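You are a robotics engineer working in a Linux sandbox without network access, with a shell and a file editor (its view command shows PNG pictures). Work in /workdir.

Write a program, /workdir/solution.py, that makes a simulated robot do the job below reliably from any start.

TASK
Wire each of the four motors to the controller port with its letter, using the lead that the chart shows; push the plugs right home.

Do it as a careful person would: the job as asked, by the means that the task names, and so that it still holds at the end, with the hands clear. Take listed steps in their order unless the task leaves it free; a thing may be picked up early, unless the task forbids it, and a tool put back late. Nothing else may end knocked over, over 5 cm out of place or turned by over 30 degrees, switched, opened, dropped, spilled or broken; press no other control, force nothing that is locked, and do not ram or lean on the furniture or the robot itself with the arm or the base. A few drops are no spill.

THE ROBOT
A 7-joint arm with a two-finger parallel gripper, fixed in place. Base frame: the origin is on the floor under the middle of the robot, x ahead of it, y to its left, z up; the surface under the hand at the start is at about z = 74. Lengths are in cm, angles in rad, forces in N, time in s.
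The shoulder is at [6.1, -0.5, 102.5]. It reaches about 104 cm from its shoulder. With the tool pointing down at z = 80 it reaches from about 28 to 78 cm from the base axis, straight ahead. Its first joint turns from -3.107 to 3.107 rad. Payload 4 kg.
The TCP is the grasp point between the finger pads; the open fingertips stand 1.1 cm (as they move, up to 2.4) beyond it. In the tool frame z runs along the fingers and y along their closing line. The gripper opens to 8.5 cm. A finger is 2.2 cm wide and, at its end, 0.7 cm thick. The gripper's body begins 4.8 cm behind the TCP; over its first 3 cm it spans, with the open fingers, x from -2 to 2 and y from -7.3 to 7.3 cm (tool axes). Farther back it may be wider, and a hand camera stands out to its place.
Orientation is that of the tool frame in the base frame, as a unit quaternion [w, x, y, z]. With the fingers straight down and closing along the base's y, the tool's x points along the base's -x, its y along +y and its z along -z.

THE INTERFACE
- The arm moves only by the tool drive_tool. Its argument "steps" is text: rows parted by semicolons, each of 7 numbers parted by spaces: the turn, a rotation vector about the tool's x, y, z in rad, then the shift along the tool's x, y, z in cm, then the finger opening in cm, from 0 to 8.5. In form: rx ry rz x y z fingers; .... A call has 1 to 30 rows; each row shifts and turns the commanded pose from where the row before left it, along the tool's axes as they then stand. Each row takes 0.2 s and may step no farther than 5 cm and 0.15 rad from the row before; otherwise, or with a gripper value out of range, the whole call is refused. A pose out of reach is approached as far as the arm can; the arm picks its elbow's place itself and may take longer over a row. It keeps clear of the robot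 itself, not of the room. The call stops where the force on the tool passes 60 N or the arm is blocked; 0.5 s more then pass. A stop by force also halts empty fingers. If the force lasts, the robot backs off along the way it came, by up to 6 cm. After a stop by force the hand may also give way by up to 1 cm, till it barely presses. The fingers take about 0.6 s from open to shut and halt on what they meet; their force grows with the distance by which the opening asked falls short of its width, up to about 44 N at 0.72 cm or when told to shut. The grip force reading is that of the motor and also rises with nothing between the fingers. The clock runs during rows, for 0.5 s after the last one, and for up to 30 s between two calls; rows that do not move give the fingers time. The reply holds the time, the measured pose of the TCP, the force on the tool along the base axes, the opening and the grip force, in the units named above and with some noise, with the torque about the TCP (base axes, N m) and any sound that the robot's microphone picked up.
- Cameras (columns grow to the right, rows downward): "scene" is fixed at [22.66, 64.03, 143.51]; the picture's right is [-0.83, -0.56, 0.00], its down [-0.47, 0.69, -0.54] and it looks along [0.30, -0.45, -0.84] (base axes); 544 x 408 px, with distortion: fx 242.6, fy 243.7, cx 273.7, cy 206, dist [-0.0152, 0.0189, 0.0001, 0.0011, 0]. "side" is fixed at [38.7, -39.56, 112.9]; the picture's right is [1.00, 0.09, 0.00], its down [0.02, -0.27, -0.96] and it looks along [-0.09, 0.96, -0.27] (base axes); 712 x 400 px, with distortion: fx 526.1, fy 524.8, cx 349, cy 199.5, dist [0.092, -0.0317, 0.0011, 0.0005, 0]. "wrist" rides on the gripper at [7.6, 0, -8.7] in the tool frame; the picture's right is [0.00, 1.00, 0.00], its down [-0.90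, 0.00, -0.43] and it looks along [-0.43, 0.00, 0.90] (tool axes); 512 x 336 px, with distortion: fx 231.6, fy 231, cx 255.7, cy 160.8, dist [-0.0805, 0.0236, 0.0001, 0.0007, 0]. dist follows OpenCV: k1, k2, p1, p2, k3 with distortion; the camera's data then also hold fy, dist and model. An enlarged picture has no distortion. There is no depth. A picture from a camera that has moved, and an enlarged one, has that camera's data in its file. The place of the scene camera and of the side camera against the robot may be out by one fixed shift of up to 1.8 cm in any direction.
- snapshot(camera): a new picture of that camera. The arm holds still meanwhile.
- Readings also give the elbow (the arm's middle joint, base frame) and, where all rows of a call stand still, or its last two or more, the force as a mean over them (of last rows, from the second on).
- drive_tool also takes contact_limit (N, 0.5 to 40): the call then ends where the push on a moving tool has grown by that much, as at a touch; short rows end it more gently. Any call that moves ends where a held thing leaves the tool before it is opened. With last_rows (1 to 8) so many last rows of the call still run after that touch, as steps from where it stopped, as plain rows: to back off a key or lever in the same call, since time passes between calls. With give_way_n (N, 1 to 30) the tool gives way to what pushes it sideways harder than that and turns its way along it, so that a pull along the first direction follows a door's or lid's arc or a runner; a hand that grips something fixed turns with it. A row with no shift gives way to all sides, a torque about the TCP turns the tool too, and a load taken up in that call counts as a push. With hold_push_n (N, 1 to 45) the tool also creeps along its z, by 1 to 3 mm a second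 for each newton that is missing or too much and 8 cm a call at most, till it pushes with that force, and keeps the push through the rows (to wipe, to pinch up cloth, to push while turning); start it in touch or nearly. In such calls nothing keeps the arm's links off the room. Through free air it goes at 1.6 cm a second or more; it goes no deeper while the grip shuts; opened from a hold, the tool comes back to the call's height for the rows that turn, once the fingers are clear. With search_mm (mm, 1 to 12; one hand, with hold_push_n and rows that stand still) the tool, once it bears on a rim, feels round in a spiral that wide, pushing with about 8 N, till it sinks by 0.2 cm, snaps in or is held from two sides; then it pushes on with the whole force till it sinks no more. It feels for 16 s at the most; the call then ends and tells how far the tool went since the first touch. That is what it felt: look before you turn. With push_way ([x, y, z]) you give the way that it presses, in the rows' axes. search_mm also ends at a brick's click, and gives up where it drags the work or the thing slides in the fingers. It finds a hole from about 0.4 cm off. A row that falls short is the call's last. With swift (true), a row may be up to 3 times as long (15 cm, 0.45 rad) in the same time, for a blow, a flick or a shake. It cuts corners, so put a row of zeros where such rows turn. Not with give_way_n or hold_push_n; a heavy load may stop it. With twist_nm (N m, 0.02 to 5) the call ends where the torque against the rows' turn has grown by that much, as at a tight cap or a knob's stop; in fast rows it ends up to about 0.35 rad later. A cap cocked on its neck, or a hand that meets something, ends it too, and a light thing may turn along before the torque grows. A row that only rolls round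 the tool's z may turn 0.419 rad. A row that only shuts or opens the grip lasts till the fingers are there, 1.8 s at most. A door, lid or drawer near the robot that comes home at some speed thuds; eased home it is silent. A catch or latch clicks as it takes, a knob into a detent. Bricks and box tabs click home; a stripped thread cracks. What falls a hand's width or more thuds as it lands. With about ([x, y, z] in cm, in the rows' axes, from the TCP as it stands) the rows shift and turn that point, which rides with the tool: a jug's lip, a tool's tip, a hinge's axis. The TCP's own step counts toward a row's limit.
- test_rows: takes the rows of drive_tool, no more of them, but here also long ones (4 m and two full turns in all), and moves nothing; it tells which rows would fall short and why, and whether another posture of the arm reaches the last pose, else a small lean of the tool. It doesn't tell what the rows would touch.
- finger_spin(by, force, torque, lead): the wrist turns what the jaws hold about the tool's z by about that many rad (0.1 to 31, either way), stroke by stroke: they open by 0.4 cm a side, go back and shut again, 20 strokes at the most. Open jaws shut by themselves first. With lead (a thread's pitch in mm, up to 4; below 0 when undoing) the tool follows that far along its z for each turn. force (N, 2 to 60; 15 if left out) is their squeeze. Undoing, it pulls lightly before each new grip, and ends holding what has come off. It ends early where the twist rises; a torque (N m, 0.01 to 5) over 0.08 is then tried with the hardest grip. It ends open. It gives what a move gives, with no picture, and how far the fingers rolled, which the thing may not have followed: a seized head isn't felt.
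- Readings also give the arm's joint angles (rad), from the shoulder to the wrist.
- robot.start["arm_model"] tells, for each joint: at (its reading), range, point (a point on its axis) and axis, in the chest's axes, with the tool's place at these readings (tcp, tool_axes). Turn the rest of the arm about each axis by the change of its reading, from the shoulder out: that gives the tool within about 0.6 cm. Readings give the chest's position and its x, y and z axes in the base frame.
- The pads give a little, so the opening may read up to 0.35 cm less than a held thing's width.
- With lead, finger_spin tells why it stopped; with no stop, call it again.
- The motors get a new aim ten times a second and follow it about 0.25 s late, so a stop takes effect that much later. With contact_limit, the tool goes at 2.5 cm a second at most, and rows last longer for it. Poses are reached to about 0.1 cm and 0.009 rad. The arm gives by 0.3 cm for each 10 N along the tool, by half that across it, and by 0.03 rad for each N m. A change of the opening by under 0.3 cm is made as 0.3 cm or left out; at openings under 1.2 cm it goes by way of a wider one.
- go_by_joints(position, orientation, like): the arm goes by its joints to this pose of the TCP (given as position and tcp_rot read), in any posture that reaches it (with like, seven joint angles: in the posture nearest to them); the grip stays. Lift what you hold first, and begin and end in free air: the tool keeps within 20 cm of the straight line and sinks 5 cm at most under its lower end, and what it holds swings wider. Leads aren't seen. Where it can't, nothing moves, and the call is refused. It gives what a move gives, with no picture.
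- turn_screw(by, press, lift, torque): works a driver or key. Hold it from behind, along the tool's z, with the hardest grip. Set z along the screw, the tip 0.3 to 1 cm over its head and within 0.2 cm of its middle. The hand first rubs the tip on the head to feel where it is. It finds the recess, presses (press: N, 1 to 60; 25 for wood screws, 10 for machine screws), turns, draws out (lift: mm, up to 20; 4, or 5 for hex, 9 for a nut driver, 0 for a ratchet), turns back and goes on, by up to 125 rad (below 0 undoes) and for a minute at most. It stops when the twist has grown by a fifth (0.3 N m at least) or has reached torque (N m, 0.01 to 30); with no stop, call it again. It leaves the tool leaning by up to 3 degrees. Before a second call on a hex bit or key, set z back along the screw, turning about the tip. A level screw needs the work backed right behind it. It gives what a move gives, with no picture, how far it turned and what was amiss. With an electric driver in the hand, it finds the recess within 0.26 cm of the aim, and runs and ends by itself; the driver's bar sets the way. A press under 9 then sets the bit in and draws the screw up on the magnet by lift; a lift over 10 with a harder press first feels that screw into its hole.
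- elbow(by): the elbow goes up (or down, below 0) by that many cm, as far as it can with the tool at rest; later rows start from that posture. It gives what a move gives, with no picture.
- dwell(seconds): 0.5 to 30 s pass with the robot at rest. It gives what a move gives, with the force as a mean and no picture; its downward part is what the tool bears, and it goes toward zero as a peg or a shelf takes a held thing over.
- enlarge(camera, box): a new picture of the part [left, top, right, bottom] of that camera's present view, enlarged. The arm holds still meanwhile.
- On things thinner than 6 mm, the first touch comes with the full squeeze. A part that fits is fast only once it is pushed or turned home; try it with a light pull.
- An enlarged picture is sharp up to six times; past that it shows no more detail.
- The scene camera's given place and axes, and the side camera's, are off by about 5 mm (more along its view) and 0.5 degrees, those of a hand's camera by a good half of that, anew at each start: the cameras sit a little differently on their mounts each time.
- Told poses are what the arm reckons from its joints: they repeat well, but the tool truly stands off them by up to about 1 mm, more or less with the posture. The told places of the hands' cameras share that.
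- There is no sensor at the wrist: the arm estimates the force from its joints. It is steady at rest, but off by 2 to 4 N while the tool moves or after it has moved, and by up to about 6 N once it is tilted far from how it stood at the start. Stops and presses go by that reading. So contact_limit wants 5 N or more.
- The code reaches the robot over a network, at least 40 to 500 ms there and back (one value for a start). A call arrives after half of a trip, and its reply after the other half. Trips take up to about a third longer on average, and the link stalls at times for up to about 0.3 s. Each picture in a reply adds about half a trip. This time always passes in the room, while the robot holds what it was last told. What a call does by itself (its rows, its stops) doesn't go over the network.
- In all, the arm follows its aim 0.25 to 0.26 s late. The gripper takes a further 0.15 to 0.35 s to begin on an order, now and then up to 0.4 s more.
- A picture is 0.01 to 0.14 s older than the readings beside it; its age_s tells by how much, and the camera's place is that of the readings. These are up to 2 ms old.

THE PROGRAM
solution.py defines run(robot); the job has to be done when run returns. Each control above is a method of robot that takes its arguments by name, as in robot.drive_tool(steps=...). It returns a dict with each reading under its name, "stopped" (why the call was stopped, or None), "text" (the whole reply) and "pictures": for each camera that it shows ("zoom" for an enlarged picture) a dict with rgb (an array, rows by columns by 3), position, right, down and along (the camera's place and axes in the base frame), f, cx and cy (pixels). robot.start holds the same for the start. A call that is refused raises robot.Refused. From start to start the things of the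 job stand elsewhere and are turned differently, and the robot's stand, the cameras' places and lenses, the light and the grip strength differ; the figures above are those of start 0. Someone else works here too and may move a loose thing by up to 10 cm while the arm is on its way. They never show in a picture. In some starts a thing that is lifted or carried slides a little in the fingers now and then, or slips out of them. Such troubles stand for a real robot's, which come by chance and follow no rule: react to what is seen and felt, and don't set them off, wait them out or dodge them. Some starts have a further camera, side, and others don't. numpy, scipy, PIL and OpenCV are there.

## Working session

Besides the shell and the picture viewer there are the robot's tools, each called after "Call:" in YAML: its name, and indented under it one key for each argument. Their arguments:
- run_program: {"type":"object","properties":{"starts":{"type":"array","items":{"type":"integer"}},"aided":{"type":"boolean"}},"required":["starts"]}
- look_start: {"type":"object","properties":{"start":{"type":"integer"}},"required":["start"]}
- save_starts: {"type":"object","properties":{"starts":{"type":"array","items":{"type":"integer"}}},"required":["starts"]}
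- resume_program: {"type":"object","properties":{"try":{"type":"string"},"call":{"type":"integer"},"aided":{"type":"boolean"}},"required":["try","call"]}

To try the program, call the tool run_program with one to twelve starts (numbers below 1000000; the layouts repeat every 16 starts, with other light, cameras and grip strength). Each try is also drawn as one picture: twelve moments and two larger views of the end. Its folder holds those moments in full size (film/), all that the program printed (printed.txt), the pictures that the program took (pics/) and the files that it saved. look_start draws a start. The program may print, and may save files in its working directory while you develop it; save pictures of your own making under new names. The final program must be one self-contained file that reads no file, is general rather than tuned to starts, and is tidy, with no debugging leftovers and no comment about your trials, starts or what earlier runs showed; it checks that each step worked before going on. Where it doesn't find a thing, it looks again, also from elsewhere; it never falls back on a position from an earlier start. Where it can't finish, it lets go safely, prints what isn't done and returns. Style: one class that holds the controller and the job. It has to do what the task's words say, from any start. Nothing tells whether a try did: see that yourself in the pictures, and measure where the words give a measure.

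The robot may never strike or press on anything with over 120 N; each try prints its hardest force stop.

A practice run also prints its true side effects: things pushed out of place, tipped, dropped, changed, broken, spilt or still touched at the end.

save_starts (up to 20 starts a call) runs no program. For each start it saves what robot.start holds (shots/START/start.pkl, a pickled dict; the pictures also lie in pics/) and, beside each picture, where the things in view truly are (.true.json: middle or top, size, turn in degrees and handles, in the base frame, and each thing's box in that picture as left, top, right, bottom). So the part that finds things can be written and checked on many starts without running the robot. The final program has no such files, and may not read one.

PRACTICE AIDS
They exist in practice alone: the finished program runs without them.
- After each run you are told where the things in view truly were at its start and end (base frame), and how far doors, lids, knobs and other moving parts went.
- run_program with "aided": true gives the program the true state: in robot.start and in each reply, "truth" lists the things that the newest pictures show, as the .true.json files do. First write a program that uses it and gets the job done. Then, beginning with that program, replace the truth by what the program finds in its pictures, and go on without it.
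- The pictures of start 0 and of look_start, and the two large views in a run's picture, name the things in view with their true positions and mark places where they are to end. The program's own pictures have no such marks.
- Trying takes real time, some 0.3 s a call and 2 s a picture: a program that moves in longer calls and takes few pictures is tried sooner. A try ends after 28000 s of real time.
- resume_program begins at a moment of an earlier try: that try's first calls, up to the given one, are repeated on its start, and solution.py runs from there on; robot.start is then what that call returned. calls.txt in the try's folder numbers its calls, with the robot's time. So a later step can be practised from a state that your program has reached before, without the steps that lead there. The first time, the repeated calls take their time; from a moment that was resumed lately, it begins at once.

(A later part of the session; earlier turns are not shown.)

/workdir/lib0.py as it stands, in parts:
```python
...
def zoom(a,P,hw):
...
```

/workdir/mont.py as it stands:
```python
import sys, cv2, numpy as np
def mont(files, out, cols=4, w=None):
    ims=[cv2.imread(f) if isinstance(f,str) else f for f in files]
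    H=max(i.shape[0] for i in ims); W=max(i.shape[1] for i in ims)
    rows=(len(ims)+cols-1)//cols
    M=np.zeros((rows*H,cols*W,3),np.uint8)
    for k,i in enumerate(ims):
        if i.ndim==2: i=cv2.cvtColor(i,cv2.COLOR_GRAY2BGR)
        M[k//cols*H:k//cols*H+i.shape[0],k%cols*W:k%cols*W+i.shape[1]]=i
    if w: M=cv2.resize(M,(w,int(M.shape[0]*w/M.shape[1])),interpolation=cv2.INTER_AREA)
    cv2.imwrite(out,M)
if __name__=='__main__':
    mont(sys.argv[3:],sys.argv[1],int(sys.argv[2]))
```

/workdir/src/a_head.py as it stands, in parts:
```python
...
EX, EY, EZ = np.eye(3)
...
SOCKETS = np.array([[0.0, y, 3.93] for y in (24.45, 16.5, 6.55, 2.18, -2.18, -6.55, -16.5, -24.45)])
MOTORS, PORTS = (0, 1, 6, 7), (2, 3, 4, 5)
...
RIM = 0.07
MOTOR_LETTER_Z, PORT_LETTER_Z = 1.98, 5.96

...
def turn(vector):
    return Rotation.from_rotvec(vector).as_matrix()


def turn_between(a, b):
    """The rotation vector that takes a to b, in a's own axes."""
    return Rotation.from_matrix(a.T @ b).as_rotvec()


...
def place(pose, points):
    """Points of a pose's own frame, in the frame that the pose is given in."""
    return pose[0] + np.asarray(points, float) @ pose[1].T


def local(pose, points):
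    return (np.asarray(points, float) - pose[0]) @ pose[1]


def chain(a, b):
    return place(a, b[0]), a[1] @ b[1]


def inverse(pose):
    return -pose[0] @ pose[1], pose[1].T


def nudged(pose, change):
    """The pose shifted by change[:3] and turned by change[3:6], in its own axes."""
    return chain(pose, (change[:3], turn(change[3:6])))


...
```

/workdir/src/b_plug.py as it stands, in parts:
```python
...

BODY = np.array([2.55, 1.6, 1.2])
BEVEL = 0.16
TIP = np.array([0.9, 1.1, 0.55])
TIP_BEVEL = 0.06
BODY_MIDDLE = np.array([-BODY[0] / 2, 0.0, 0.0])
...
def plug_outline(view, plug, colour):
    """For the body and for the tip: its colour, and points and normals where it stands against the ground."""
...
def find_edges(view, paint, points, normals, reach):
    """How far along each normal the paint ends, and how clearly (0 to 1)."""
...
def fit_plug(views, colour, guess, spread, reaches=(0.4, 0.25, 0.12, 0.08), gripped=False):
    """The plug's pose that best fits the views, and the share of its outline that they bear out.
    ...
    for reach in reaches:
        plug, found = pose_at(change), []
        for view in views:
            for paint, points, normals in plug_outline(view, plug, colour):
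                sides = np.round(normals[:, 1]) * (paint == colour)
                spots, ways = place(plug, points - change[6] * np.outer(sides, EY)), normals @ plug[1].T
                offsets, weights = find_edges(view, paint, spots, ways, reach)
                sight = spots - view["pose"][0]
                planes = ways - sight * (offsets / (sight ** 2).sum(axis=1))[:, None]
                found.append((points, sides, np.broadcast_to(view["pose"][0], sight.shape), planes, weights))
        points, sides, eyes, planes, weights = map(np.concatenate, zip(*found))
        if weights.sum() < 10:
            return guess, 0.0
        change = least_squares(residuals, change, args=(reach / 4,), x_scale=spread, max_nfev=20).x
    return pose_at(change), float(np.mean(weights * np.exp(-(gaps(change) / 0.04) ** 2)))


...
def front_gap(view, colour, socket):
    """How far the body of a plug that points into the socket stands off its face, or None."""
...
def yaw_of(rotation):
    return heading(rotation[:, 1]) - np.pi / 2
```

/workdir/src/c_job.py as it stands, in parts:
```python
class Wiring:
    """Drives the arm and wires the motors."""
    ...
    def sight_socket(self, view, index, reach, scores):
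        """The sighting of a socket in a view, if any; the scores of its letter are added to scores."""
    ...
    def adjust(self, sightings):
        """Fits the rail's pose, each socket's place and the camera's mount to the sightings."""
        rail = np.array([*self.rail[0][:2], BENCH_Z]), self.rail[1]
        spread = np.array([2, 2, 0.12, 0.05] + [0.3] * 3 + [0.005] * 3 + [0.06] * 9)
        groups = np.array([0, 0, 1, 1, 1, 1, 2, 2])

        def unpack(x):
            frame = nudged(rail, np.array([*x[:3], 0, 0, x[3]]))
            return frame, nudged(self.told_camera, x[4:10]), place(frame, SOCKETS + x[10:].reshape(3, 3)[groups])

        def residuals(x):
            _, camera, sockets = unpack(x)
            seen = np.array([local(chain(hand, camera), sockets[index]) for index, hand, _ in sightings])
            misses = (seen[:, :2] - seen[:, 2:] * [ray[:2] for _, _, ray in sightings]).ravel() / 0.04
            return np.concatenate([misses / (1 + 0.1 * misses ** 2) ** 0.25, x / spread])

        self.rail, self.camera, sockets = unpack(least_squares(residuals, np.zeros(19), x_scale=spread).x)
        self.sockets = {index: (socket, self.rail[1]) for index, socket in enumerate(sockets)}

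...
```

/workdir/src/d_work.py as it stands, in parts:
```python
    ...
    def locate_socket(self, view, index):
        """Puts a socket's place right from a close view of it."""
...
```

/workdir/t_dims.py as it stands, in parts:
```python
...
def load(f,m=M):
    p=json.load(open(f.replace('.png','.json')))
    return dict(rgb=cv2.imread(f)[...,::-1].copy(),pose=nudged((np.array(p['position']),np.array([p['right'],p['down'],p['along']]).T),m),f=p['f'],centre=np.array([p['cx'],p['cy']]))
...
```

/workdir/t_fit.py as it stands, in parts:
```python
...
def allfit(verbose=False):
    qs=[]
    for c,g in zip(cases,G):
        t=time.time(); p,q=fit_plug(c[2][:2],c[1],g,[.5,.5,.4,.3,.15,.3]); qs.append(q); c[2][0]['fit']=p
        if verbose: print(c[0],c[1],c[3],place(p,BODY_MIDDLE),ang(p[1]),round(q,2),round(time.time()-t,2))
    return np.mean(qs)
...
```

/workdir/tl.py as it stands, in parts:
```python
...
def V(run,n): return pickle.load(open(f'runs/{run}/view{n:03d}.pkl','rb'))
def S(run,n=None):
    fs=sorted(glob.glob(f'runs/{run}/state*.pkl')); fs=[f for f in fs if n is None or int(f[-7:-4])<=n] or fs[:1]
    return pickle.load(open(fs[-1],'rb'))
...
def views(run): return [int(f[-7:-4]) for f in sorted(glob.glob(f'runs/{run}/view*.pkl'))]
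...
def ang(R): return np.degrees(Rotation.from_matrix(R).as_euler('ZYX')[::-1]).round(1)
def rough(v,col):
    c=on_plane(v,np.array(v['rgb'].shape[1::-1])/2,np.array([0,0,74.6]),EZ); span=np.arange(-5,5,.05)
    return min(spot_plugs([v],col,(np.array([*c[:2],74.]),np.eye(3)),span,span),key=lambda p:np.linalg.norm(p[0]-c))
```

View /workdir/v/a.png

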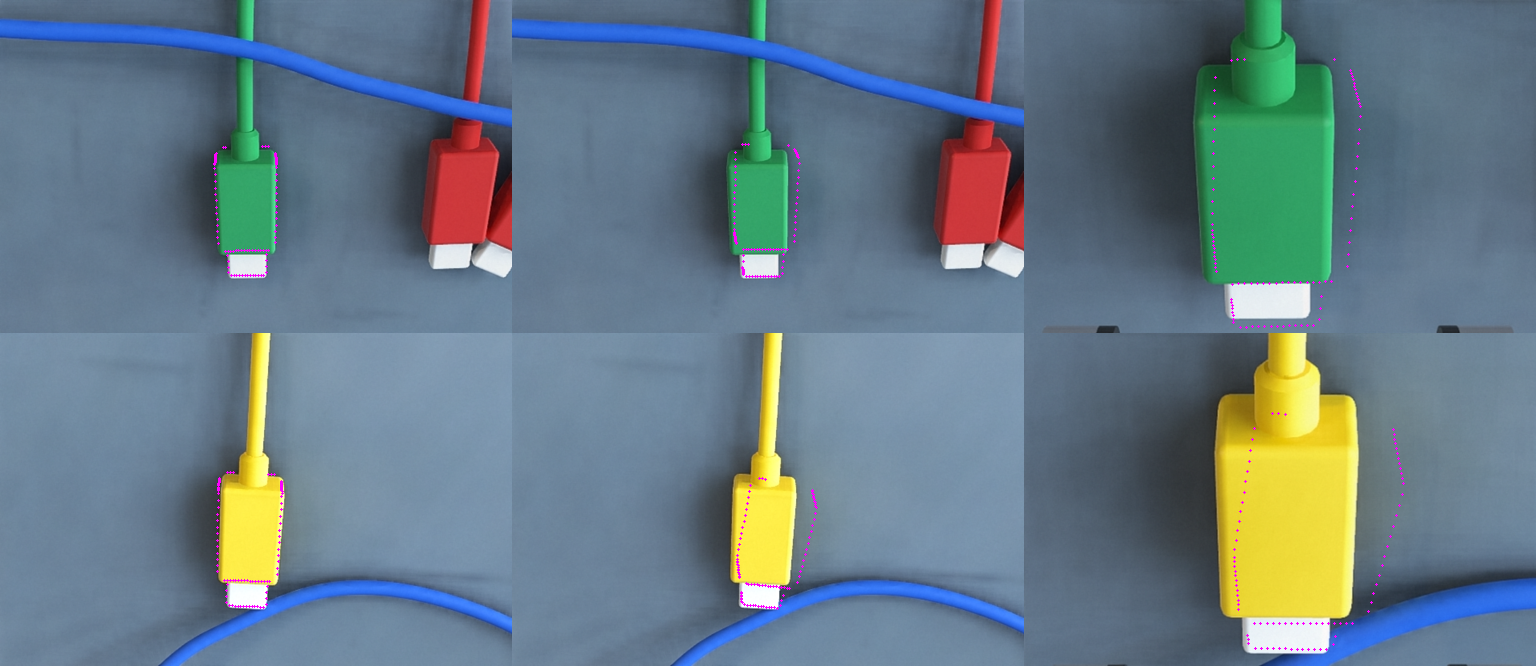

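```bash
cd /workdir && sed -i 's|planes = ways - sight \* (offsets / (sight \*\* 2).sum(axis=1))\[:, None\]|planes = ways - sight * ((offsets + (ways * sight).sum(axis=1)) / (sight ** 2).sum(axis=1))[:, None]|' src/b_plug.py && python3 t_fit.py
```

```text
011_start6 blue [38, 40, 44, 50, 55] [51.84 22.22 74.32] [-0.4  0.7  4.8] 0.72 0.04
011_start6 green [70, 72, 76, 81, 86] [46.32 -2.83 74.41] [-0.4  1.1  7.1] 0.92 0.04
011_start6 blue [94, 96, 100, 104, 108] [36.36  5.03 74.45] [-0.2 -0.2 94.6] 0.76 0.03
011_start6 yellow [135, 137, 141, 145, 148] [ 39.59 -15.56  74.45] [0.  0.9 0.6] 0.93 0.03
011_start6 yellow [156, 158, 162, 166, 171] [ 40.52 -26.23  74.42] [ -0.2   0.9 -65. ] 0.89 0.03
011_start6 green [179, 181, 185, 189, 194] [44.54 -0.76 74.54] [ -0.4   5.6 -60.8] 0.8 0.04
011_start3 green [37, 39, 43, 48, 53] [49.43 37.71 74.44] [-0.2  0.6 42.2] 0.89 0.03
011_start3 green [77, 79, 83, 87, 90] [43.94 37.07 74.56] [  0.2   2.  -13.4] 0.95 0.03
011_start3 yellow [104, 106, 110, 114, 119] [54.53 23.26 74.48] [ 1.1  1.4 49.6] 0.92 0.04
011_start3 yellow [146, 148, 152, 156, 161] [62.58 17.04 74.56] [ 0.1  1.2 -7.2] 0.93 0.03
011_start3 red [169, 171, 175, 179, 183] [40.64 48.64 74.44] [-0.9  0.3 54.7] 0.89 0.03
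011_start3 red [191, 193, 197, 202, 203] [31.71 55.01 74.39] [ 0.1  0.6 55. ] 0.87 0.03
('body', 0, 'front') 204 0.003 0.005
('body', 0, 'rear') 60 0.062 0.011
('body', 0, 'side') 592 0.005 0.014
('body', 1, 'front') 204 0.001 0.003
('body', 1, 'rear') 58 0.065 0.015
('body', 1, 'side') 600 -0.001 0.016
('tip', 0, 'front') 156 0.003 0.005
('tip', 0, 'side') 109 0.003 0.012
('tip', 1, 'front') 156 -0.002 0.004
('tip', 1, 'side') 79 -0.003 0.02
```

```bash
cd /workdir && cat > t2.py <<'EOF'
exec(open('t_fit.py').read().split("if __name__")[0])
allfit()
flat=[c for i,c in enumerate(cases) if i not in (5,7)]
def setd(d):
    global BEVEL,TIP_BEVEL
    BODY[:]=d[:3]; BEVEL=d[3]; TIP[:]=d[4:7]; TIP_BEVEL=d[7]; BODY_MIDDLE[0]=-BODY[0]/2
def cost(d,v=False):
    setd(d); r=[]; zs=[]
    for c in flat:
        p,q=fit_plug(c[2][:2],c[1],c[2][0]['fit'],[.5,.5,.4,.3,.15,.3],reaches=(.15,.1,.08)); zs.append([place(p,BODY_MIDDLE)[2]-74-BODY[2]/2,ang(p[1])[1]])
        acc={}
        for iv,vv in enumerate(c[2][:2]):
            for paint,pts,nr in plug_outline(vv,p,c[1]):
                o,w=find_edges(vv,paint,place(p,pts),nr@p[1].T,.1)
                for oo,ww,n in zip(o,w,nr):
                    if ww>.5: acc.setdefault((paint=='white',iv,0 if abs(n[1])>.7 else 1 if n[0]>0 else 2),[]).append(oo)
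        r.append([np.median(acc.get((t,iv,k),[0])) for t in (0,1) for iv in (0,1) for k in ((0,1,2) if not t else (0,1))])
    r=np.array(r); zs=np.array(zs)
    if v: print(np.round(d,3).tolist(),'\n',(np.median(r,0)*1000).round(),zs.mean(0),zs.std(0))
    return np.concatenate([r.mean(0)/.003,[zs[:,0].mean()/.03,zs[:,1].mean()/.2]])
d0=np.array([2.6,1.6,1.2,.12,.9,1.1,.55,.06]); d=d0.copy()
for it in range(3):
    r=cost(d,True); J=np.stack([(cost(d+.02*e)-r)/.02 for e in np.eye(8)],1)
    pr=np.array([.1,.1,.02,.1,.1,.1,.05,.04])
    d=d+np.linalg.lstsq(np.vstack([J,np.diag(1/pr)]),np.concatenate([-r,(d0-d)/pr]),rcond=None)[0]
cost(d,True)
for d in ([2.6,1.6,1.2,.1,.9,1.1,.55,.05],[2.6,1.6,1.2,.12,.9,1.1,.5,.05],[2.6,1.6,1.2,.15,.9,1.1,.55,.08]): cost(np.array(d),True)
EOF
python3 t2.py
```

```text
[2.6, 1.6, 1.2, 0.12, 0.9, 1.1, 0.55, 0.06] 
 [ 2. -1.  2. -2. -2. -7.  5.  1. -2.  1.] [-0.21 -0.06] [0.06 0.43]
[2.622, 1.598, 1.166, 0.137, 0.913, 1.103, 0.508, 0.084] 
 [ 3.  3. -1. -1. -0.  3.  5. -1. -0.  0.] [-0.16  0.07] [0.06 0.38]
[2.622, 1.598, 1.162, 0.135, 0.909, 1.104, 0.501, 0.073] 
 [ 3.  2. -1. -1. -0.  3.  4. -1. -2.  0.] [-0.16  0.04] [0.06 0.4 ]
[2.622, 1.598, 1.164, 0.136, 0.908, 1.102, 0.5, 0.069] 
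 [ 2.  2. -1. -1. -0.  3.  4. -1. -2.  0.] [-0.16  0.06] [0.06 0.39]
[2.6, 1.6, 1.2, 0.1, 0.9, 1.1, 0.55, 0.05] 
 [  0.  -5.  -4.  -3.  -2. -21.   3.  -1.  -4.   2.] [-0.23 -0.23] [0.05 0.45]
[2.6, 1.6, 1.2, 0.12, 0.9, 1.1, 0.5, 0.05] 
 [  2.  -1.   2.  -1.  -4. -13.   4.   1.  -4.   1.] [-0.22 -0.79] [0.06 0.44]
[2.6, 1.6, 1.2, 0.15, 0.9, 1.1, 0.55, 0.08] 
 [ 4.  5. 11. -0.  1.  7.  6.  3. -0. -3.] [-0.19 -0.16] [0.06 0.38]
```

```bash
cd /workdir && sed -i 's/^BODY = np.array(\[2.55, 1.6, 1.2\])/BODY = np.array([2.6, 1.6, 1.2])/; s/^BEVEL = 0.16/BEVEL = 0.125/; s/^TIP_BEVEL = 0.06/TIP_BEVEL = 0.07/' src/b_plug.py && cat > t2.py <<'EOF'
exec(open('t_fit.py').read().split("if __name__")[0])
allfit()
def show(tag,v,p,q): h=chain(inverse(v['hand']),p); return '%s %s %5.1f q%.2f'%(tag,h[0],ang(h[1]@np.diag([-1,1,-1]))[1],q)
ims=[]
for c in cases:
    p=c[2][0]['fit']; v=c[2][2]; col=c[1]
    sq=chain((place(p,BODY_MIDDLE),turn(yaw_of(v['hand'][1])*EZ)@turn(np.arcsin(-p[1][2,0])*EY)),(-BODY_MIDDLE,np.eye(3)))
    r,q=fit_plug([v],col,sq,[.3,.4,.002,.002,.002,.02],gripped=True); held=chain(inverse(v['hand']),r)
    out=[show('ref',v,r,q)]
    for vv in c[2][2:4]:
        f,q=fit_plug([vv],col,chain(vv['hand'],held),[.4,.1,.4,.003,.15,.03],gripped=True); out.append(show('|',vv,f,q))
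    vv=c[2][4]; st=S(c[0],c[3][4]); 
    if 'hand' in vv and vv['f']>900:
        pl=chain(vv['hand'],held); i=min(st['sockets'],key=lambda i:np.linalg.norm(st['sockets'][i][0]-pl[0])); g=front_gap(vv,col,st['sockets'][i])
        out.append('| in socket %s gap %s'%(local(st['sockets'][i],pl[0]),g and round(g,2)))
    print(col[:3],*out)
EOF
python3 t2.py; grep -E "CONNECT|snap|->|push|lean" runs/011_start3/log.txt | cut -c1-110 | head -50
```

```text
blu ref [-1.34  0.13  2.91]  13.7 q0.76 | [-1.25  0.13  2.79]  14.2 q0.78 | [-1.81  0.13  3.04] -20.7 q0.76 | in socket [-0.2   0.02 -0.07] gap 0.28
gre ref [-1.52  0.14  2.87]  13.2 q0.74 | [-1.57  0.14  2.93]  13.9 q0.77 | [-2.32  0.15  3.48] -15.3 q0.65 | in socket [ 0.19  0.03 -0.12] gap -0.02
blu ref [-1.29  0.13  2.67]  13.2 q0.85 | [-1.48  0.13  2.9 ]  12.6 q0.89 | [-1.36  0.14  2.74]  13.8 q0.83 | in socket [-0.8  0.  -0.3] gap 1.04
yel ref [-1.38  0.13  2.81]  14.3 q0.84 | [-1.43  0.13  2.87]  13.8 q0.84 | [-1.45  0.13  2.9 ]  13.8 q0.93 | in socket [ 0.07 -0.01 -0.03] gap -0.06
yel ref [-1.55  0.13  2.87]  14.3 q0.94 | [-1.55  0.13  2.87]  14.1 q0.94 | [-2.35  0.14  3.51] -11.7 q0.74 | in socket [ 0.16 -0.01 -0.09] gap -0.06
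gre ref [-1.35  0.13  2.84]  19.6 q0.83 | [-1.44  0.13  2.96]  19.4 q0.84 | [-1.45  0.12  2.98]  19.4 q0.78 | in socket [-0.17 -0.   -0.04] gap 0.15
gre ref [-1.71 -0.17  2.81]  14.0 q0.77 | [-1.74 -0.17  2.85]  13.9 q0.78 | [-1.74 -0.18  2.51] -14.8 q0.58 | in socket [-0.69  0.09  0.09] gap 0.58
gre ref [-1.48 -0.2   2.71]  15.7 q0.85 | [-1.64 -0.19  2.91]  15.2 q0.88 | [-1.67 -0.18  2.94]  15.0 q0.80 | in socket [-0.31  0.03  0.05] gap 0.2
yel ref [-1.41 -0.18  2.86]  15.0 q0.85 | [-1.47 -0.18  2.92]  14.3 q0.86 | [-1.49 -0.18  2.96]  14.0 q0.93 | in socket [-0.35  0.04 -0.  ] gap 0.3
yel ref [-1.48 -0.18  2.7 ]  14.8 q0.89 | [-1.58 -0.18  2.83]  14.1 q0.90 | [-1.31 -0.19  2.2 ] -11.1 q0.58 | in socket [ 0.09  0.   -0.02] gap -0.06
red ref [-1.56 -0.18  2.85]  13.9 q0.88 | [-1.6  -0.18  2.91]  13.8 q0.89 | [-1.68 -0.18  2.91]   9.6 q0.89 | in socket [ 0.1   0.03 -0.13] gap -0.0
red ref [-1.66 -0.18  2.89]  13.9 q0.91 | [-1.67 -0.18  2.9 ]  13.9 q0.91 | [-1.66 -0.18  2.89]  13.9 q0.00
CONNECT #34 t=52.4 green 0 [-3.19 -4.34  0.6 ] rpy [ 0.  0. -5.]
  lean 0.25
  #51 push from [-1.31  0.01  0.07] to [-0.54  0.03 -0.  ] [-0.1, 0.8, -4.7]
  #59 push from [-1.28  0.    0.02] to [-0.37  0.03 -0.15] [-2.3, 1.7, -3.5]
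  #67 push from [-1.2  -0.06 -0.01] to [ 0.24 -0.02 -0.14] [-2.3, -0.4, -3.4]
  -> OK
CONNECT #74 t=127.7 green 3 [-7.77 -1.56  0.6 ] rpy [  0.   0. -56.]
  lean 0.25
  #88 push from [-1.26 -0.03  0.  ] to [-0.27 -0.01  0.1 ] [-1.9, -1.0, -0.8]
   #95 drive 169.6 [46.32, 43.8, 80.19] [-0.4, -2.5, -1.7] 1.61 [ 0.37  0.99 -0.87  1.51 -2.14 -0.87 -0.76] ['
  #94 push from [-1.17 -0.03  0.  ] to [ 0.09 -0.04  0.08] [-0.4, -2.5, -1.7]
  -> OK
CONNECT #101 t=175.8 yellow 5 [ -9.61 -17.8    0.6 ] rpy [0.  0.  9.7]
  lean 0.25
  #117 push from [-1.22  0.08 -0.04] to [-0.11 -0.   -0.08] [-0.1, -3.6, -4.5]
  #123 push from [-1.15  0.01 -0.04] to [-0.05 -0.03 -0.05] [-0.2, 0.3, -3.8]
  #130 push from [-1.17  0.01  0.08] to [-0.12 -0.01 -0.05] [-0.2, -1.4, -1.9]
  #136 push from [-1.17  0.02  0.02] to [ 0.08 -0.02 -0.09] [-2.7, -3.2, -0.9]
  -> OK
CONNECT #143 t=247.8 yellow 6 [ -8.73 -28.89   0.6 ] rpy [  0.    0.  -55.6]
  lean 0.25
   #160 drive 283.9 [59.46, 30.53, 80.13] [-1.0, -4.7, -2.7] 1.61 [ 0.03  1.02 -0.89  1.47 -2.17 -0.83 -0.38] 
  #159 push from [-1.26 -0.01 -0.05] to [ 0.23 -0.07 -0.07] [-1.0, -4.7, -2.7]
  -> OK
CONNECT #166 t=289.9 red 2 [-1.61  9.78  0.6 ] rpy [0.  0.  8.8]
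  lean 0.25
   #182 drive 321.9 [43.19, 46.9, 80.23] [-1.8, -2.3, -1.4] 1.61 [ 0.48  0.97 -0.81  1.49 -2.18 -0.87 -0.81] [
  #181 push from [-1.2   0.02  0.01] to [ 0.04 -0.04  0.02] [-1.8, -2.3, -1.4]
  -> OK
CONNECT #188 t=328.1 red 1 [-3.44 20.48  0.6 ] rpy [0.  0.  6.3]
  lean 0.25
  -> FAILED
CONNECT #203 t=350.8 red 1 [-2.55 20.85  0.6 ] rpy [ 0.   0.  18.2]
  lean None
  -> FAILED
CONNECT #206 t=353.6 red 1 [-2.56 20.64  0.6 ] rpy [0.  0.  8.7]
  lean None
  -> FAILED
CONNECT #209 t=356.3 red 1 [-2.56 20.84  0.6 ] rpy [ 0.   0.  17.5]
  lean None
  -> FAILED
CONNECT #212 t=359.2 red 1 [-2.52 20.66  0.6 ] rpy [0.  0.  9.7]
  lean None
  -> FAILED
CONNECT #215 t=362.0 red 1 [-2.52 20.63  0.6 ] rpy [0.  0.  9.7]
  lean None
  -> FAILED
CONNECT #218 t=364.8 red 1 [-2.56 20.67  0.6 ] rpy [ 0.   0.  10.9]
  lean None
  -> FAILED
```

```bash
cd /workdir && sed -n 115,118p runs/011_start3/calls.txt; sed -n '/CONNECT #188/,/CONNECT #203/p' runs/011_start3/log.txt | cut -c1-330 | grep -vE "^  #[0-9]+ (red|green|blue|yellow) "; cat > solution.py <<'EOF'
import numpy as np
from scipy.spatial.transform import Rotation
def run(robot):
    st={'r':robot.start}
    def pose():
        w,x,y,z=st['r']['tcp_rot']; return np.array(st['r']['position']),Rotation.from_quat([x,y,z,w]).as_matrix()
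    def go(p,step=0.4,**kw):
        q,R=pose(); n=int(np.linalg.norm(p-q)/step)+1; d=(p-q)@R/n
        st['r']=robot.drive_tool(steps='; '.join(['0 0 0 %.4f %.4f %.4f 0'%tuple(d)]*n),**kw)
    P,R0=pose(); F=Rotation.from_euler('z',np.pi/4).as_matrix(); X=F[:,0]
    tip=R0@np.array([-1.38-0.87,0,2.85+0.22])
    for off,rv in (([0,0,0],[0,0,0]),([0,.1,0],[0,0,0]),([0,-.1,0],[0,0,0]),([0,0,.1],[0,0,0]),([0,0,-.1],[0,0,0]),([0,0,0],[0,.04,0]),([0,0,0],[0,-.04,0]),([0,0,0],[0,0,.03]),([0,0,0],[0,0,-.03]),([0,0,0],[0,0,0])):
        T=Rotation.from_rotvec(F@np.array(rv,float)).as_matrix(); d=Rotation.from_matrix(pose()[1].T@T@R0).as_rotvec()/2
        st['r']=robot.drive_tool(steps='; '.join(['%.4f %.4f %.4f 0 0 0 0'%tuple(d)]*2))
        Q=P+tip-T@tip
        for i in range(4):
            go(Q+F@np.array(off,float))
            if np.linalg.norm(pose()[0]-Q-F@np.array(off,float))<0.04: break
        a=(pose()[0]-Q)@F; out=[]; f0=np.array(st['r']['force'])
        for i in range(20):
            st['r']=robot.drive_tool(steps='0 0 0 %.4f %.4f %.4f 0'%tuple((0.2 if i else 0.8)*X@pose()[1]))
            f=-(np.array(st['r']['force'])-f0)@X; out.append('%.2f/%.0f'%((pose()[0]-Q)@X,f))
            if 'snap' in st['r']['text']: out.append('SNAP'); break
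            if f>31: break
        print(a.round(2),rv,' '.join(out),((pose()[0]-Q)@F).round(2))
        go(pose()[0]-(1.7+0.2*i)*X,0.15)
EOF
```

```text
115 204.1 s drive_tool
116 205.2 s drive_tool
117 206.2 s drive_tool
118 210.8 s drive_tool
CONNECT #188 t=328.1 red 1 [-3.44 20.48  0.6 ] rpy [0.  0.  6.3]
  lean 0.25
  #193 measured ('[-3.15 20.76  0.48] rpy [ 1.1  0.4 10.2]', array([0., 0.], dtype=float32))
   #196 drive 340.7 [31.21, 54.23, 76.73] [-0.6, -1.3, -2.4] 1.61 [ 0.74  1.   -0.75  1.56 -2.06 -0.76 -1.  ] ['mean force: [-0.56, -1.4, -2.3]']
  #197 held [-1.52 -0.15  2.73] [ 0.1 14.8  0.1] q 0.82 w 1.61
  #197 held [-1.38 -0.14  2.56] [ 0.1 15.1  0.2] q 0.83 w 1.61
   #198 drive 344.9 [30.66, 53.69, 84.06] [-2.0, 1.1, -4.3] 0.0 [ 0.7   0.89 -0.85  1.54 -2.17 -0.89 -0.92] ['stopped in row 16: the held thing left the tool; the commanded pose is now the measured one']
   #199 drive 346.7 [30.68, 53.68, 84.06] [-1.6, 1.2, -4.3] 2.47 [ 0.7   0.89 -0.85  1.54 -2.17 -0.89 -0.91] ['mean force: [-1.63, 1.18, -4.37]']
  -> FAILED
CONNECT #203 t=350.8 red 1 [-2.55 20.85  0.6 ] rpy [ 0.   0.  18.2]
```

Call:
resume_program:
  try: "011_start3"
  call: 117
  aided: true

```text
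start 3: the program ran to its end; ended at 428 s after 160 calls; force stops 0; side effects: mw yellow lead a is still touched; picture: runs/014_start3/film.png
truly, at the start (base frame, cm): blue lead middle [24.9, 35.7, 74.3]; blue plug middle [25.7, 47.0, 74.6], turned -33.0 degrees; blue plug middle [34.9, 41.0, 74.6], turned -33.0 degrees; red lead middle [31.4, 43.4, 74.5]; red plug middle [31.7, 55.2, 74.6], turned -35.0 degrees; red plug middle [40.7, 48.9, 74.6], turned -35.0 degrees; green lead middle [45.9, 27.2, 74.3]; green plug middle [49.5, 37.9, 74.6], turned -48.0 degrees; green plug middle [56.9, 29.8, 74.6], turned -48.0 degrees; yellow lead middle [52.4, 12.3, 74.3]; yellow plug middle [54.7, 23.5, 74.6], turned -41.0 degrees; yellow plug middle [63.0, 16.3, 74.6], turned -41.0 degrees
truly, at the end (base frame, cm): blue lead middle [24.9, 35.7, 74.3]; blue plug middle [25.7, 47.0, 74.6], turned -33.0 degrees; blue plug middle [34.9, 41.0, 74.6], turned -33.0 degrees; red lead middle [31.4, 43.4, 74.5]; red plug middle [31.7, 55.2, 74.6], turned -35.0 degrees; red plug middle [40.7, 48.9, 74.6], turned -35.0 degrees; green lead middle [33.2, 46.1, 76.6]; green plug middle [31.2, 60.0, 78.1], turned -41.0 degrees; green plug middle [47.0, 44.5, 78.1], turned -46.0 degrees; yellow lead middle [48.9, 23.5, 75.5]; yellow plug middle [51.0, 36.3, 78.2], turned -46.0 degrees; yellow plug middle [62.7, 17.4, 74.6], turned -97.0 degrees; wiring chart middle [57.2, 68.2, 87.3], turned -40.0 degrees
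[ 0.01 -0.02  0.03] [0, 0, 0] 0.74/6 0.80/8 0.91/10 1.04/12 1.07/16 1.12/17 1.17/22 1.24/25 1.24/28 1.29/31 [ 1.29 -0.06  0.01]
[ 0.02  0.11 -0.06] [0, 0, 0] 0.74/-0 0.77/0 0.86/5 1.01/4 1.07/8 1.11/12 1.16/16 1.17/19 1.27/21 1.40/23 1.41/25 1.44/27 1.46/28 1.80/28 SNAP [ 1.8  -0.11 -0.22]
[-0.03 -0.08  0.05] [0, 0, 0] 0.74/-1 0.83/4 0.85/6 0.86/11 0.87/16 0.88/18 0.89/23 0.89/28 0.91/31 [ 0.91 -0.15  0.09]
[-0.   -0.01  0.05] [0, 0, 0] 0.78/1 0.85/4 0.86/7 0.87/12 0.88/17 0.88/21 0.90/25 0.91/30 0.91/33 [ 0.91 -0.02  0.06]
[ 0.06  0.03 -0.11] [0, 0, 0] 0.80/-1 0.86/4 1.02/3 1.04/6 1.22/9 1.28/11 1.37/13 1.56/12 1.76/13 SNAP [ 1.76 -0.09 -0.23]
[0.1  0.06 0.04] [0, 0.04, 0] 0.83/3 0.84/7 0.85/10 0.86/15 0.87/19 0.88/22 0.87/28 0.89/31 [0.89 0.02 0.09]
[ 0.05 -0.04 -0.05] [0, -0.04, 0] 0.78/0 0.90/2 1.06/3 1.09/8 1.21/9 1.28/11 1.41/13 1.64/11 1.81/14 SNAP [ 1.81 -0.12 -0.18]
[-0.02  0.07  0.1 ] [0, 0, 0.03] 0.79/-2 0.85/0 0.86/5 0.88/9 0.88/12 0.90/15 0.92/19 0.93/22 0.94/26 0.95/28 0.97/29 1.76/24 1.79/25 SNAP [ 1.79 -0.1  -0.16]
[-0.03  0.02 -0.01] [0, 0, -0.03] 0.80/-1 1.00/0 1.06/3 1.09/8 1.29/8 1.33/9 1.40/12 1.46/16 1.69/15 1.78/17 SNAP [ 1.78 -0.1  -0.15]
[-0.11 -0.02  0.09] [0, 0, 0] 0.74/-0 0.95/-0 1.05/4 1.12/8 1.24/8 1.33/9 1.39/13 1.43/16 1.49/20 1.53/24 1.65/24 1.65/29 1.68/32 [ 1.68 -0.08 -0.11]
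```

```bash
cd /workdir && cat > t3.py <<'EOF'
exec(open('tl.py').read())
D=[]
for st in (0,6,10):
    rail,cam,told,vs=pickle.load(open(f'runs/009_start{st}/state.pkl','rb')); D.append((rail,told,pickle.load(open(f'runs/009_start{st}/sightings.pkl','rb'))))
g=np.array([0,0,1,1,1,1,2,2])
def run(free_f,free_y,grp=0.06):
    sp=np.array([2,2,1,.05]+[.5]*3+[.006]*3+[grp]*9+[free_f]); n=len(sp)
    def res(X,v=False):
        out=[]; dy=X[-5:]; Y=SOCKETS.copy(); Y[:,1]+=np.r_[dy[:4],-dy[3::-1]]; Y[list(PORTS),2]+=dy[4]
        for k,(rail,told,S_) in enumerate(D):
            x=X[k*n:(k+1)*n]; fr=nudged((np.array([*rail[0][:2],74.]),rail[1]),np.array([*x[:3],0,0,x[3]])); cam=nudged(told,x[4:10]); so=place(fr,Y+x[10:19].reshape(3,3)[g])
            seen=np.array([local(chain(h,cam),so[i]) for i,h,_ in S_]); m=(seen[:,:2]-seen[:,2:]*(1+x[19])*[r[:2] for _,_,r in S_]).ravel()
            out+=[m/.015,x/sp]
            if v: print('  z',(fr[0][2]+3.93).round(2),'mount',x[4:7],1000*x[7:10],'f %.4f'%x[19],'rms %.4f'%m.std(),'grp',x[10:19])
        return np.concatenate(out+[dy/free_y])
    r=least_squares(res,np.zeros(3*n+5)); res(r.x,True); print('dy',r.x[-5:].round(3),'cost',r.cost.round(1))
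run(1e-5,1e-5); run(.01,1e-5); run(1e-5,.2); run(.01,.2)
EOF
python3 t3.py; cat runs/009_start6/pics/010_zoom.json 2>/dev/null | head -c 600; python3 -c "
import json,glob
for f in sorted(glob.glob('/workdir/runs/009_start6/pics/*zoom.json'))[2:5]: print(open(f).read()[:420])"
```

```text
  z 78.31 mount [ 0.01  0.3  -0.32] [-0.02  4.58  1.81] f -0.0000 rms 0.0086 grp [ 0.    0.03  0.   -0.01 -0.01 -0.01  0.01 -0.02  0.01]
  z 77.82 mount [0.05 0.16 0.23] [2.5  7.23 1.68] f -0.0000 rms 0.0058 grp [-0.01  0.01 -0.   -0.01  0.    0.    0.02 -0.01 -0.  ]
  z 77.81 mount [ 0.03 -0.38  0.83] [-1.15  0.94  5.45] f -0.0000 rms 0.0088 grp [-0.01  0.04 -0.   -0.01 -0.01  0.01  0.02 -0.04 -0.  ]
dy [-0.  0.  0.  0.  0.] cost 24.6
  z 78.31 mount [ 0.01  0.3  -0.36] [-0.02  4.48  1.8 ] f -0.0018 rms 0.0086 grp [ 0.    0.03  0.   -0.01 -0.01 -0.01  0.01 -0.02  0.01]
  z 77.83 mount [0.05 0.16 0.19] [2.51 7.1  1.67] f -0.0020 rms 0.0058 grp [-0.01  0.01  0.   -0.    0.    0.    0.02 -0.01 -0.  ]
  z 77.82 mount [ 0.04 -0.38  0.75] [-1.17  0.69  5.42] f -0.0041 rms 0.0088 grp [-0.01  0.04 -0.   -0.01 -0.01  0.01  0.02 -0.04 -0.  ]
dy [-0.  0.  0.  0.  0.] cost 24.4
  z 78.33 mount [ 0.02  0.31 -0.66] [-0.11  4.02  1.57] f 0.0000 rms 0.0077 grp [ 0.01  0.01  0.   -0.01 -0.01 -0.01  0.    0.    0.01]
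  z 77.84 mount [ 0.05  0.16 -0.1 ] [2.22 6.62 1.46] f 0.0000 rms 0.0047 grp [-0.01 -0.02 -0.   -0.    0.    0.    0.01  0.01 -0.  ]
  z 77.78 mount [ 0.06 -0.41  0.52] [-1.15  0.3   5.32] f -0.0000 rms 0.0085 grp [-0.    0.02 -0.   -0.01 -0.01  0.01  0.01 -0.01 -0.  ]
dy [ 0.09 -0.04  0.11  0.04 -0.  ] cost 20.5
  z 78.33 mount [ 0.01  0.31 -0.64] [-0.11  4.11  1.57] f 0.0021 rms 0.0077 grp [ 0.01  0.01  0.   -0.01 -0.01 -0.01  0.    0.    0.01]
  z 77.84 mount [ 0.05  0.16 -0.09] [2.2  6.7  1.46] f 0.0018 rms 0.0047 grp [-0.01 -0.02 -0.   -0.    0.    0.    0.01  0.01 -0.  ]
  z 77.78 mount [ 0.06 -0.41  0.5 ] [-1.15  0.26  5.31] f -0.0001 rms 0.0085 grp [-0.    0.02 -0.   -0.01 -0.01  0.01  0.01 -0.01 -0.  ]
dy [ 0.09 -0.04  0.12  0.04 -0.  ] cost 20.4
{"position": [40.53, 21.52, 91.83], "right": [0.0006, 1.0, -0.0061], "down": [0.6598, 0.0043, 0.7515], "along": [0.7515, -0.0045, -0.6598], "f": 663.4, "cx": 253.8, "cy": 156.9, "age_s": 0.117}{"position": [41.53, 0.06, 114.66], "right": [0.0002, 1.0, 0.0028], "down": [0.9032, -0.0014, 0.4293], "along": [0.4293, 0.0024, -0.9032], "f": 213.3, "cx": 256.3, "cy": 159.3, "age_s": 0.103}
{"position": [40.53, 21.52, 91.83], "right": [0.0006, 1.0, -0.0061], "down": [0.6598, 0.0043, 0.7515], "along": [0.7515, -0.0045, -0.6598], "f": 663.4, "cx": 253.8, "cy": 156.9, "age_s": 0.117}
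{"position": [41.23, 14.52, 88.18], "right": [-0.4346, 0.9006, 0.0004], "down": [0.4893, 0.2358, 0.8396], "along": [0.7561, 0.365, -0.5432], "f": 605.8, "cx": 292.3, "cy": 168.5, "age_s": 0.104}
```

```bash
cd /workdir && sed -i 's/^SOCKETS = .*/SOCKETS = np.array([[0.0, y, 4.03] for y in (24.5, 16.5, 6.6, 2.2, -2.2, -6.6, -16.5, -24.5)])/; s/^MOTOR_LETTER_Z, PORT_LETTER_Z = 1.98, 5.96/MOTOR_LETTER_Z, PORT_LETTER_Z = 2.07, 6.07/' src/a_head.py && sed -i 's/spread = np.array(\[2, 2, 0.12, 0.05\] + \[0.3\] \* 3 + \[0.005\] \* 3 + \[0.06\] \* 9)/spread = np.array([2, 2, 0.05, 0.05] + [0.4] * 3 + [0.006] * 3 + [0.04] * 9)/; s/.ravel() \/ 0.04$/.ravel() \/ 0.02/' src/c_job.py && cat >> tl.py <<'EOF'
exec(open('src/c_job.py').read()+open('src/d_work.py').read())
def W(run,n=None):
    w=Wiring.__new__(Wiring); w.__dict__.update(S(run,n)); return w
EOF
cat > t3.py <<'EOF'
exec(open('t_fit.py').read().split("if __name__")[0])
for run in ('011_start6','011_start3'):
    w=W(run,40); vs=[v for v in (V(run,n) for n in views(run)[:13]) if 'hand' in v and v['f']>450][:9]; sg=[]
    for k,v in enumerate(vs):
        v['pose']=chain(v['hand'],w.camera)
        for i in (MOTORS[:2],PORTS,MOTORS[2:])[k//3]: sg+=w.sight_socket(v,i,1.0,[])
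    w.adjust(sg); m=chain(inverse(w.told_camera),w.camera); print(len(sg),w.rail[0],m[0],1000*turn_between(np.eye(3),m[1]))
    for c in cases:
        if c[0]!=run: continue
        for v in c[2]: v['pose']=chain(v['hand'],w.camera)
        col=c[1]; p,q=fit_plug(c[2][:2],col,rough(c[2][0],col),[.5,.5,.4,.3,.15,.3]); v=c[2][2]
        sq=chain((place(p,BODY_MIDDLE),turn(yaw_of(v['hand'][1])*EZ)@turn(np.arcsin(-p[1][2,0])*EY)),(-BODY_MIDDLE,np.eye(3)))
        r,q=fit_plug([v],col,sq,[.3,.4,.002,.002,.002,.02],gripped=True); held=chain(inverse(v['hand']),r)
        f,q=fit_plug([v],col,r,[.4,.1,.4,.003,.15,.03],gripped=True)
        out=[col,'z %.2f free %.2f'%(place(p,BODY_MIDDLE)[2],place(f,BODY_MIDDLE)[2])]
        vv=c[2][4]
        if vv['f']>900:
            pl=chain(vv['hand'],held); i=min(w.sockets,key=lambda i:np.linalg.norm(w.sockets[i][0]-pl[0])); old=w.sockets[i]; ok=w.locate_socket(c[2][3],i)
            out+=[i,ok,local(old,w.sockets[i][0]),'in',local(w.sockets[i],pl[0]),np.round(front_gap(vv,col,w.sockets[i]) or 9,2)]
        print(*out)
EOF
python3 t3.py
```

```text
24 [55.81  1.07 73.98] [ 0.05  0.3  -0.04] [2.59 4.25 1.08]
blue z 74.52 free 74.58 7 True [0.   0.01 0.  ] in [-0.32  0.02  0.03] 0.28
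green z 74.59 free 74.52 0 True [0.01 0.04 0.01] in [ 0.08  0.03 -0.05] -0.02
blue z 74.63 free 74.42 4 True [-0.01 -0.   -0.01] in [-0.91  0.   -0.2 ] 1.04
yellow z 74.63 free 74.56 5 True [-0.    0.02 -0.  ] in [-0.04 -0.01  0.05] -0.05
yellow z 74.61 free 74.58 6 True [0.   0.03 0.  ] in [ 0.04 -0.01  0.  ] -0.06
green z 74.73 free 74.63 3 True [0.   0.02 0.01] in [-0.29 -0.    0.04] 0.15
24 [49.33 43.49 74.  ] [-0.46  0.34 -0.19] [1.08 4.53 4.42]
green z 74.62 free 74.59 0 True [ 0.01 -0.03  0.02] in [-0.8   0.09  0.16] 0.58
green z 74.76 free 74.59 3 True [ 0.01 -0.02  0.01] in [-0.43  0.02  0.14] 0.2
yellow z 74.67 free 74.60 5 True [0.02 0.02 0.03] in [-0.45  0.04  0.07] 0.32
yellow z 74.74 free 74.63 6 True [ 0.01 -0.04  0.01] in [-0.02 -0.    0.05] -0.05
red z 74.64 free 74.58 2 True [ 0.02 -0.    0.03] in [-0.01  0.03 -0.04] 0.0
red z 74.58 free 74.57
```

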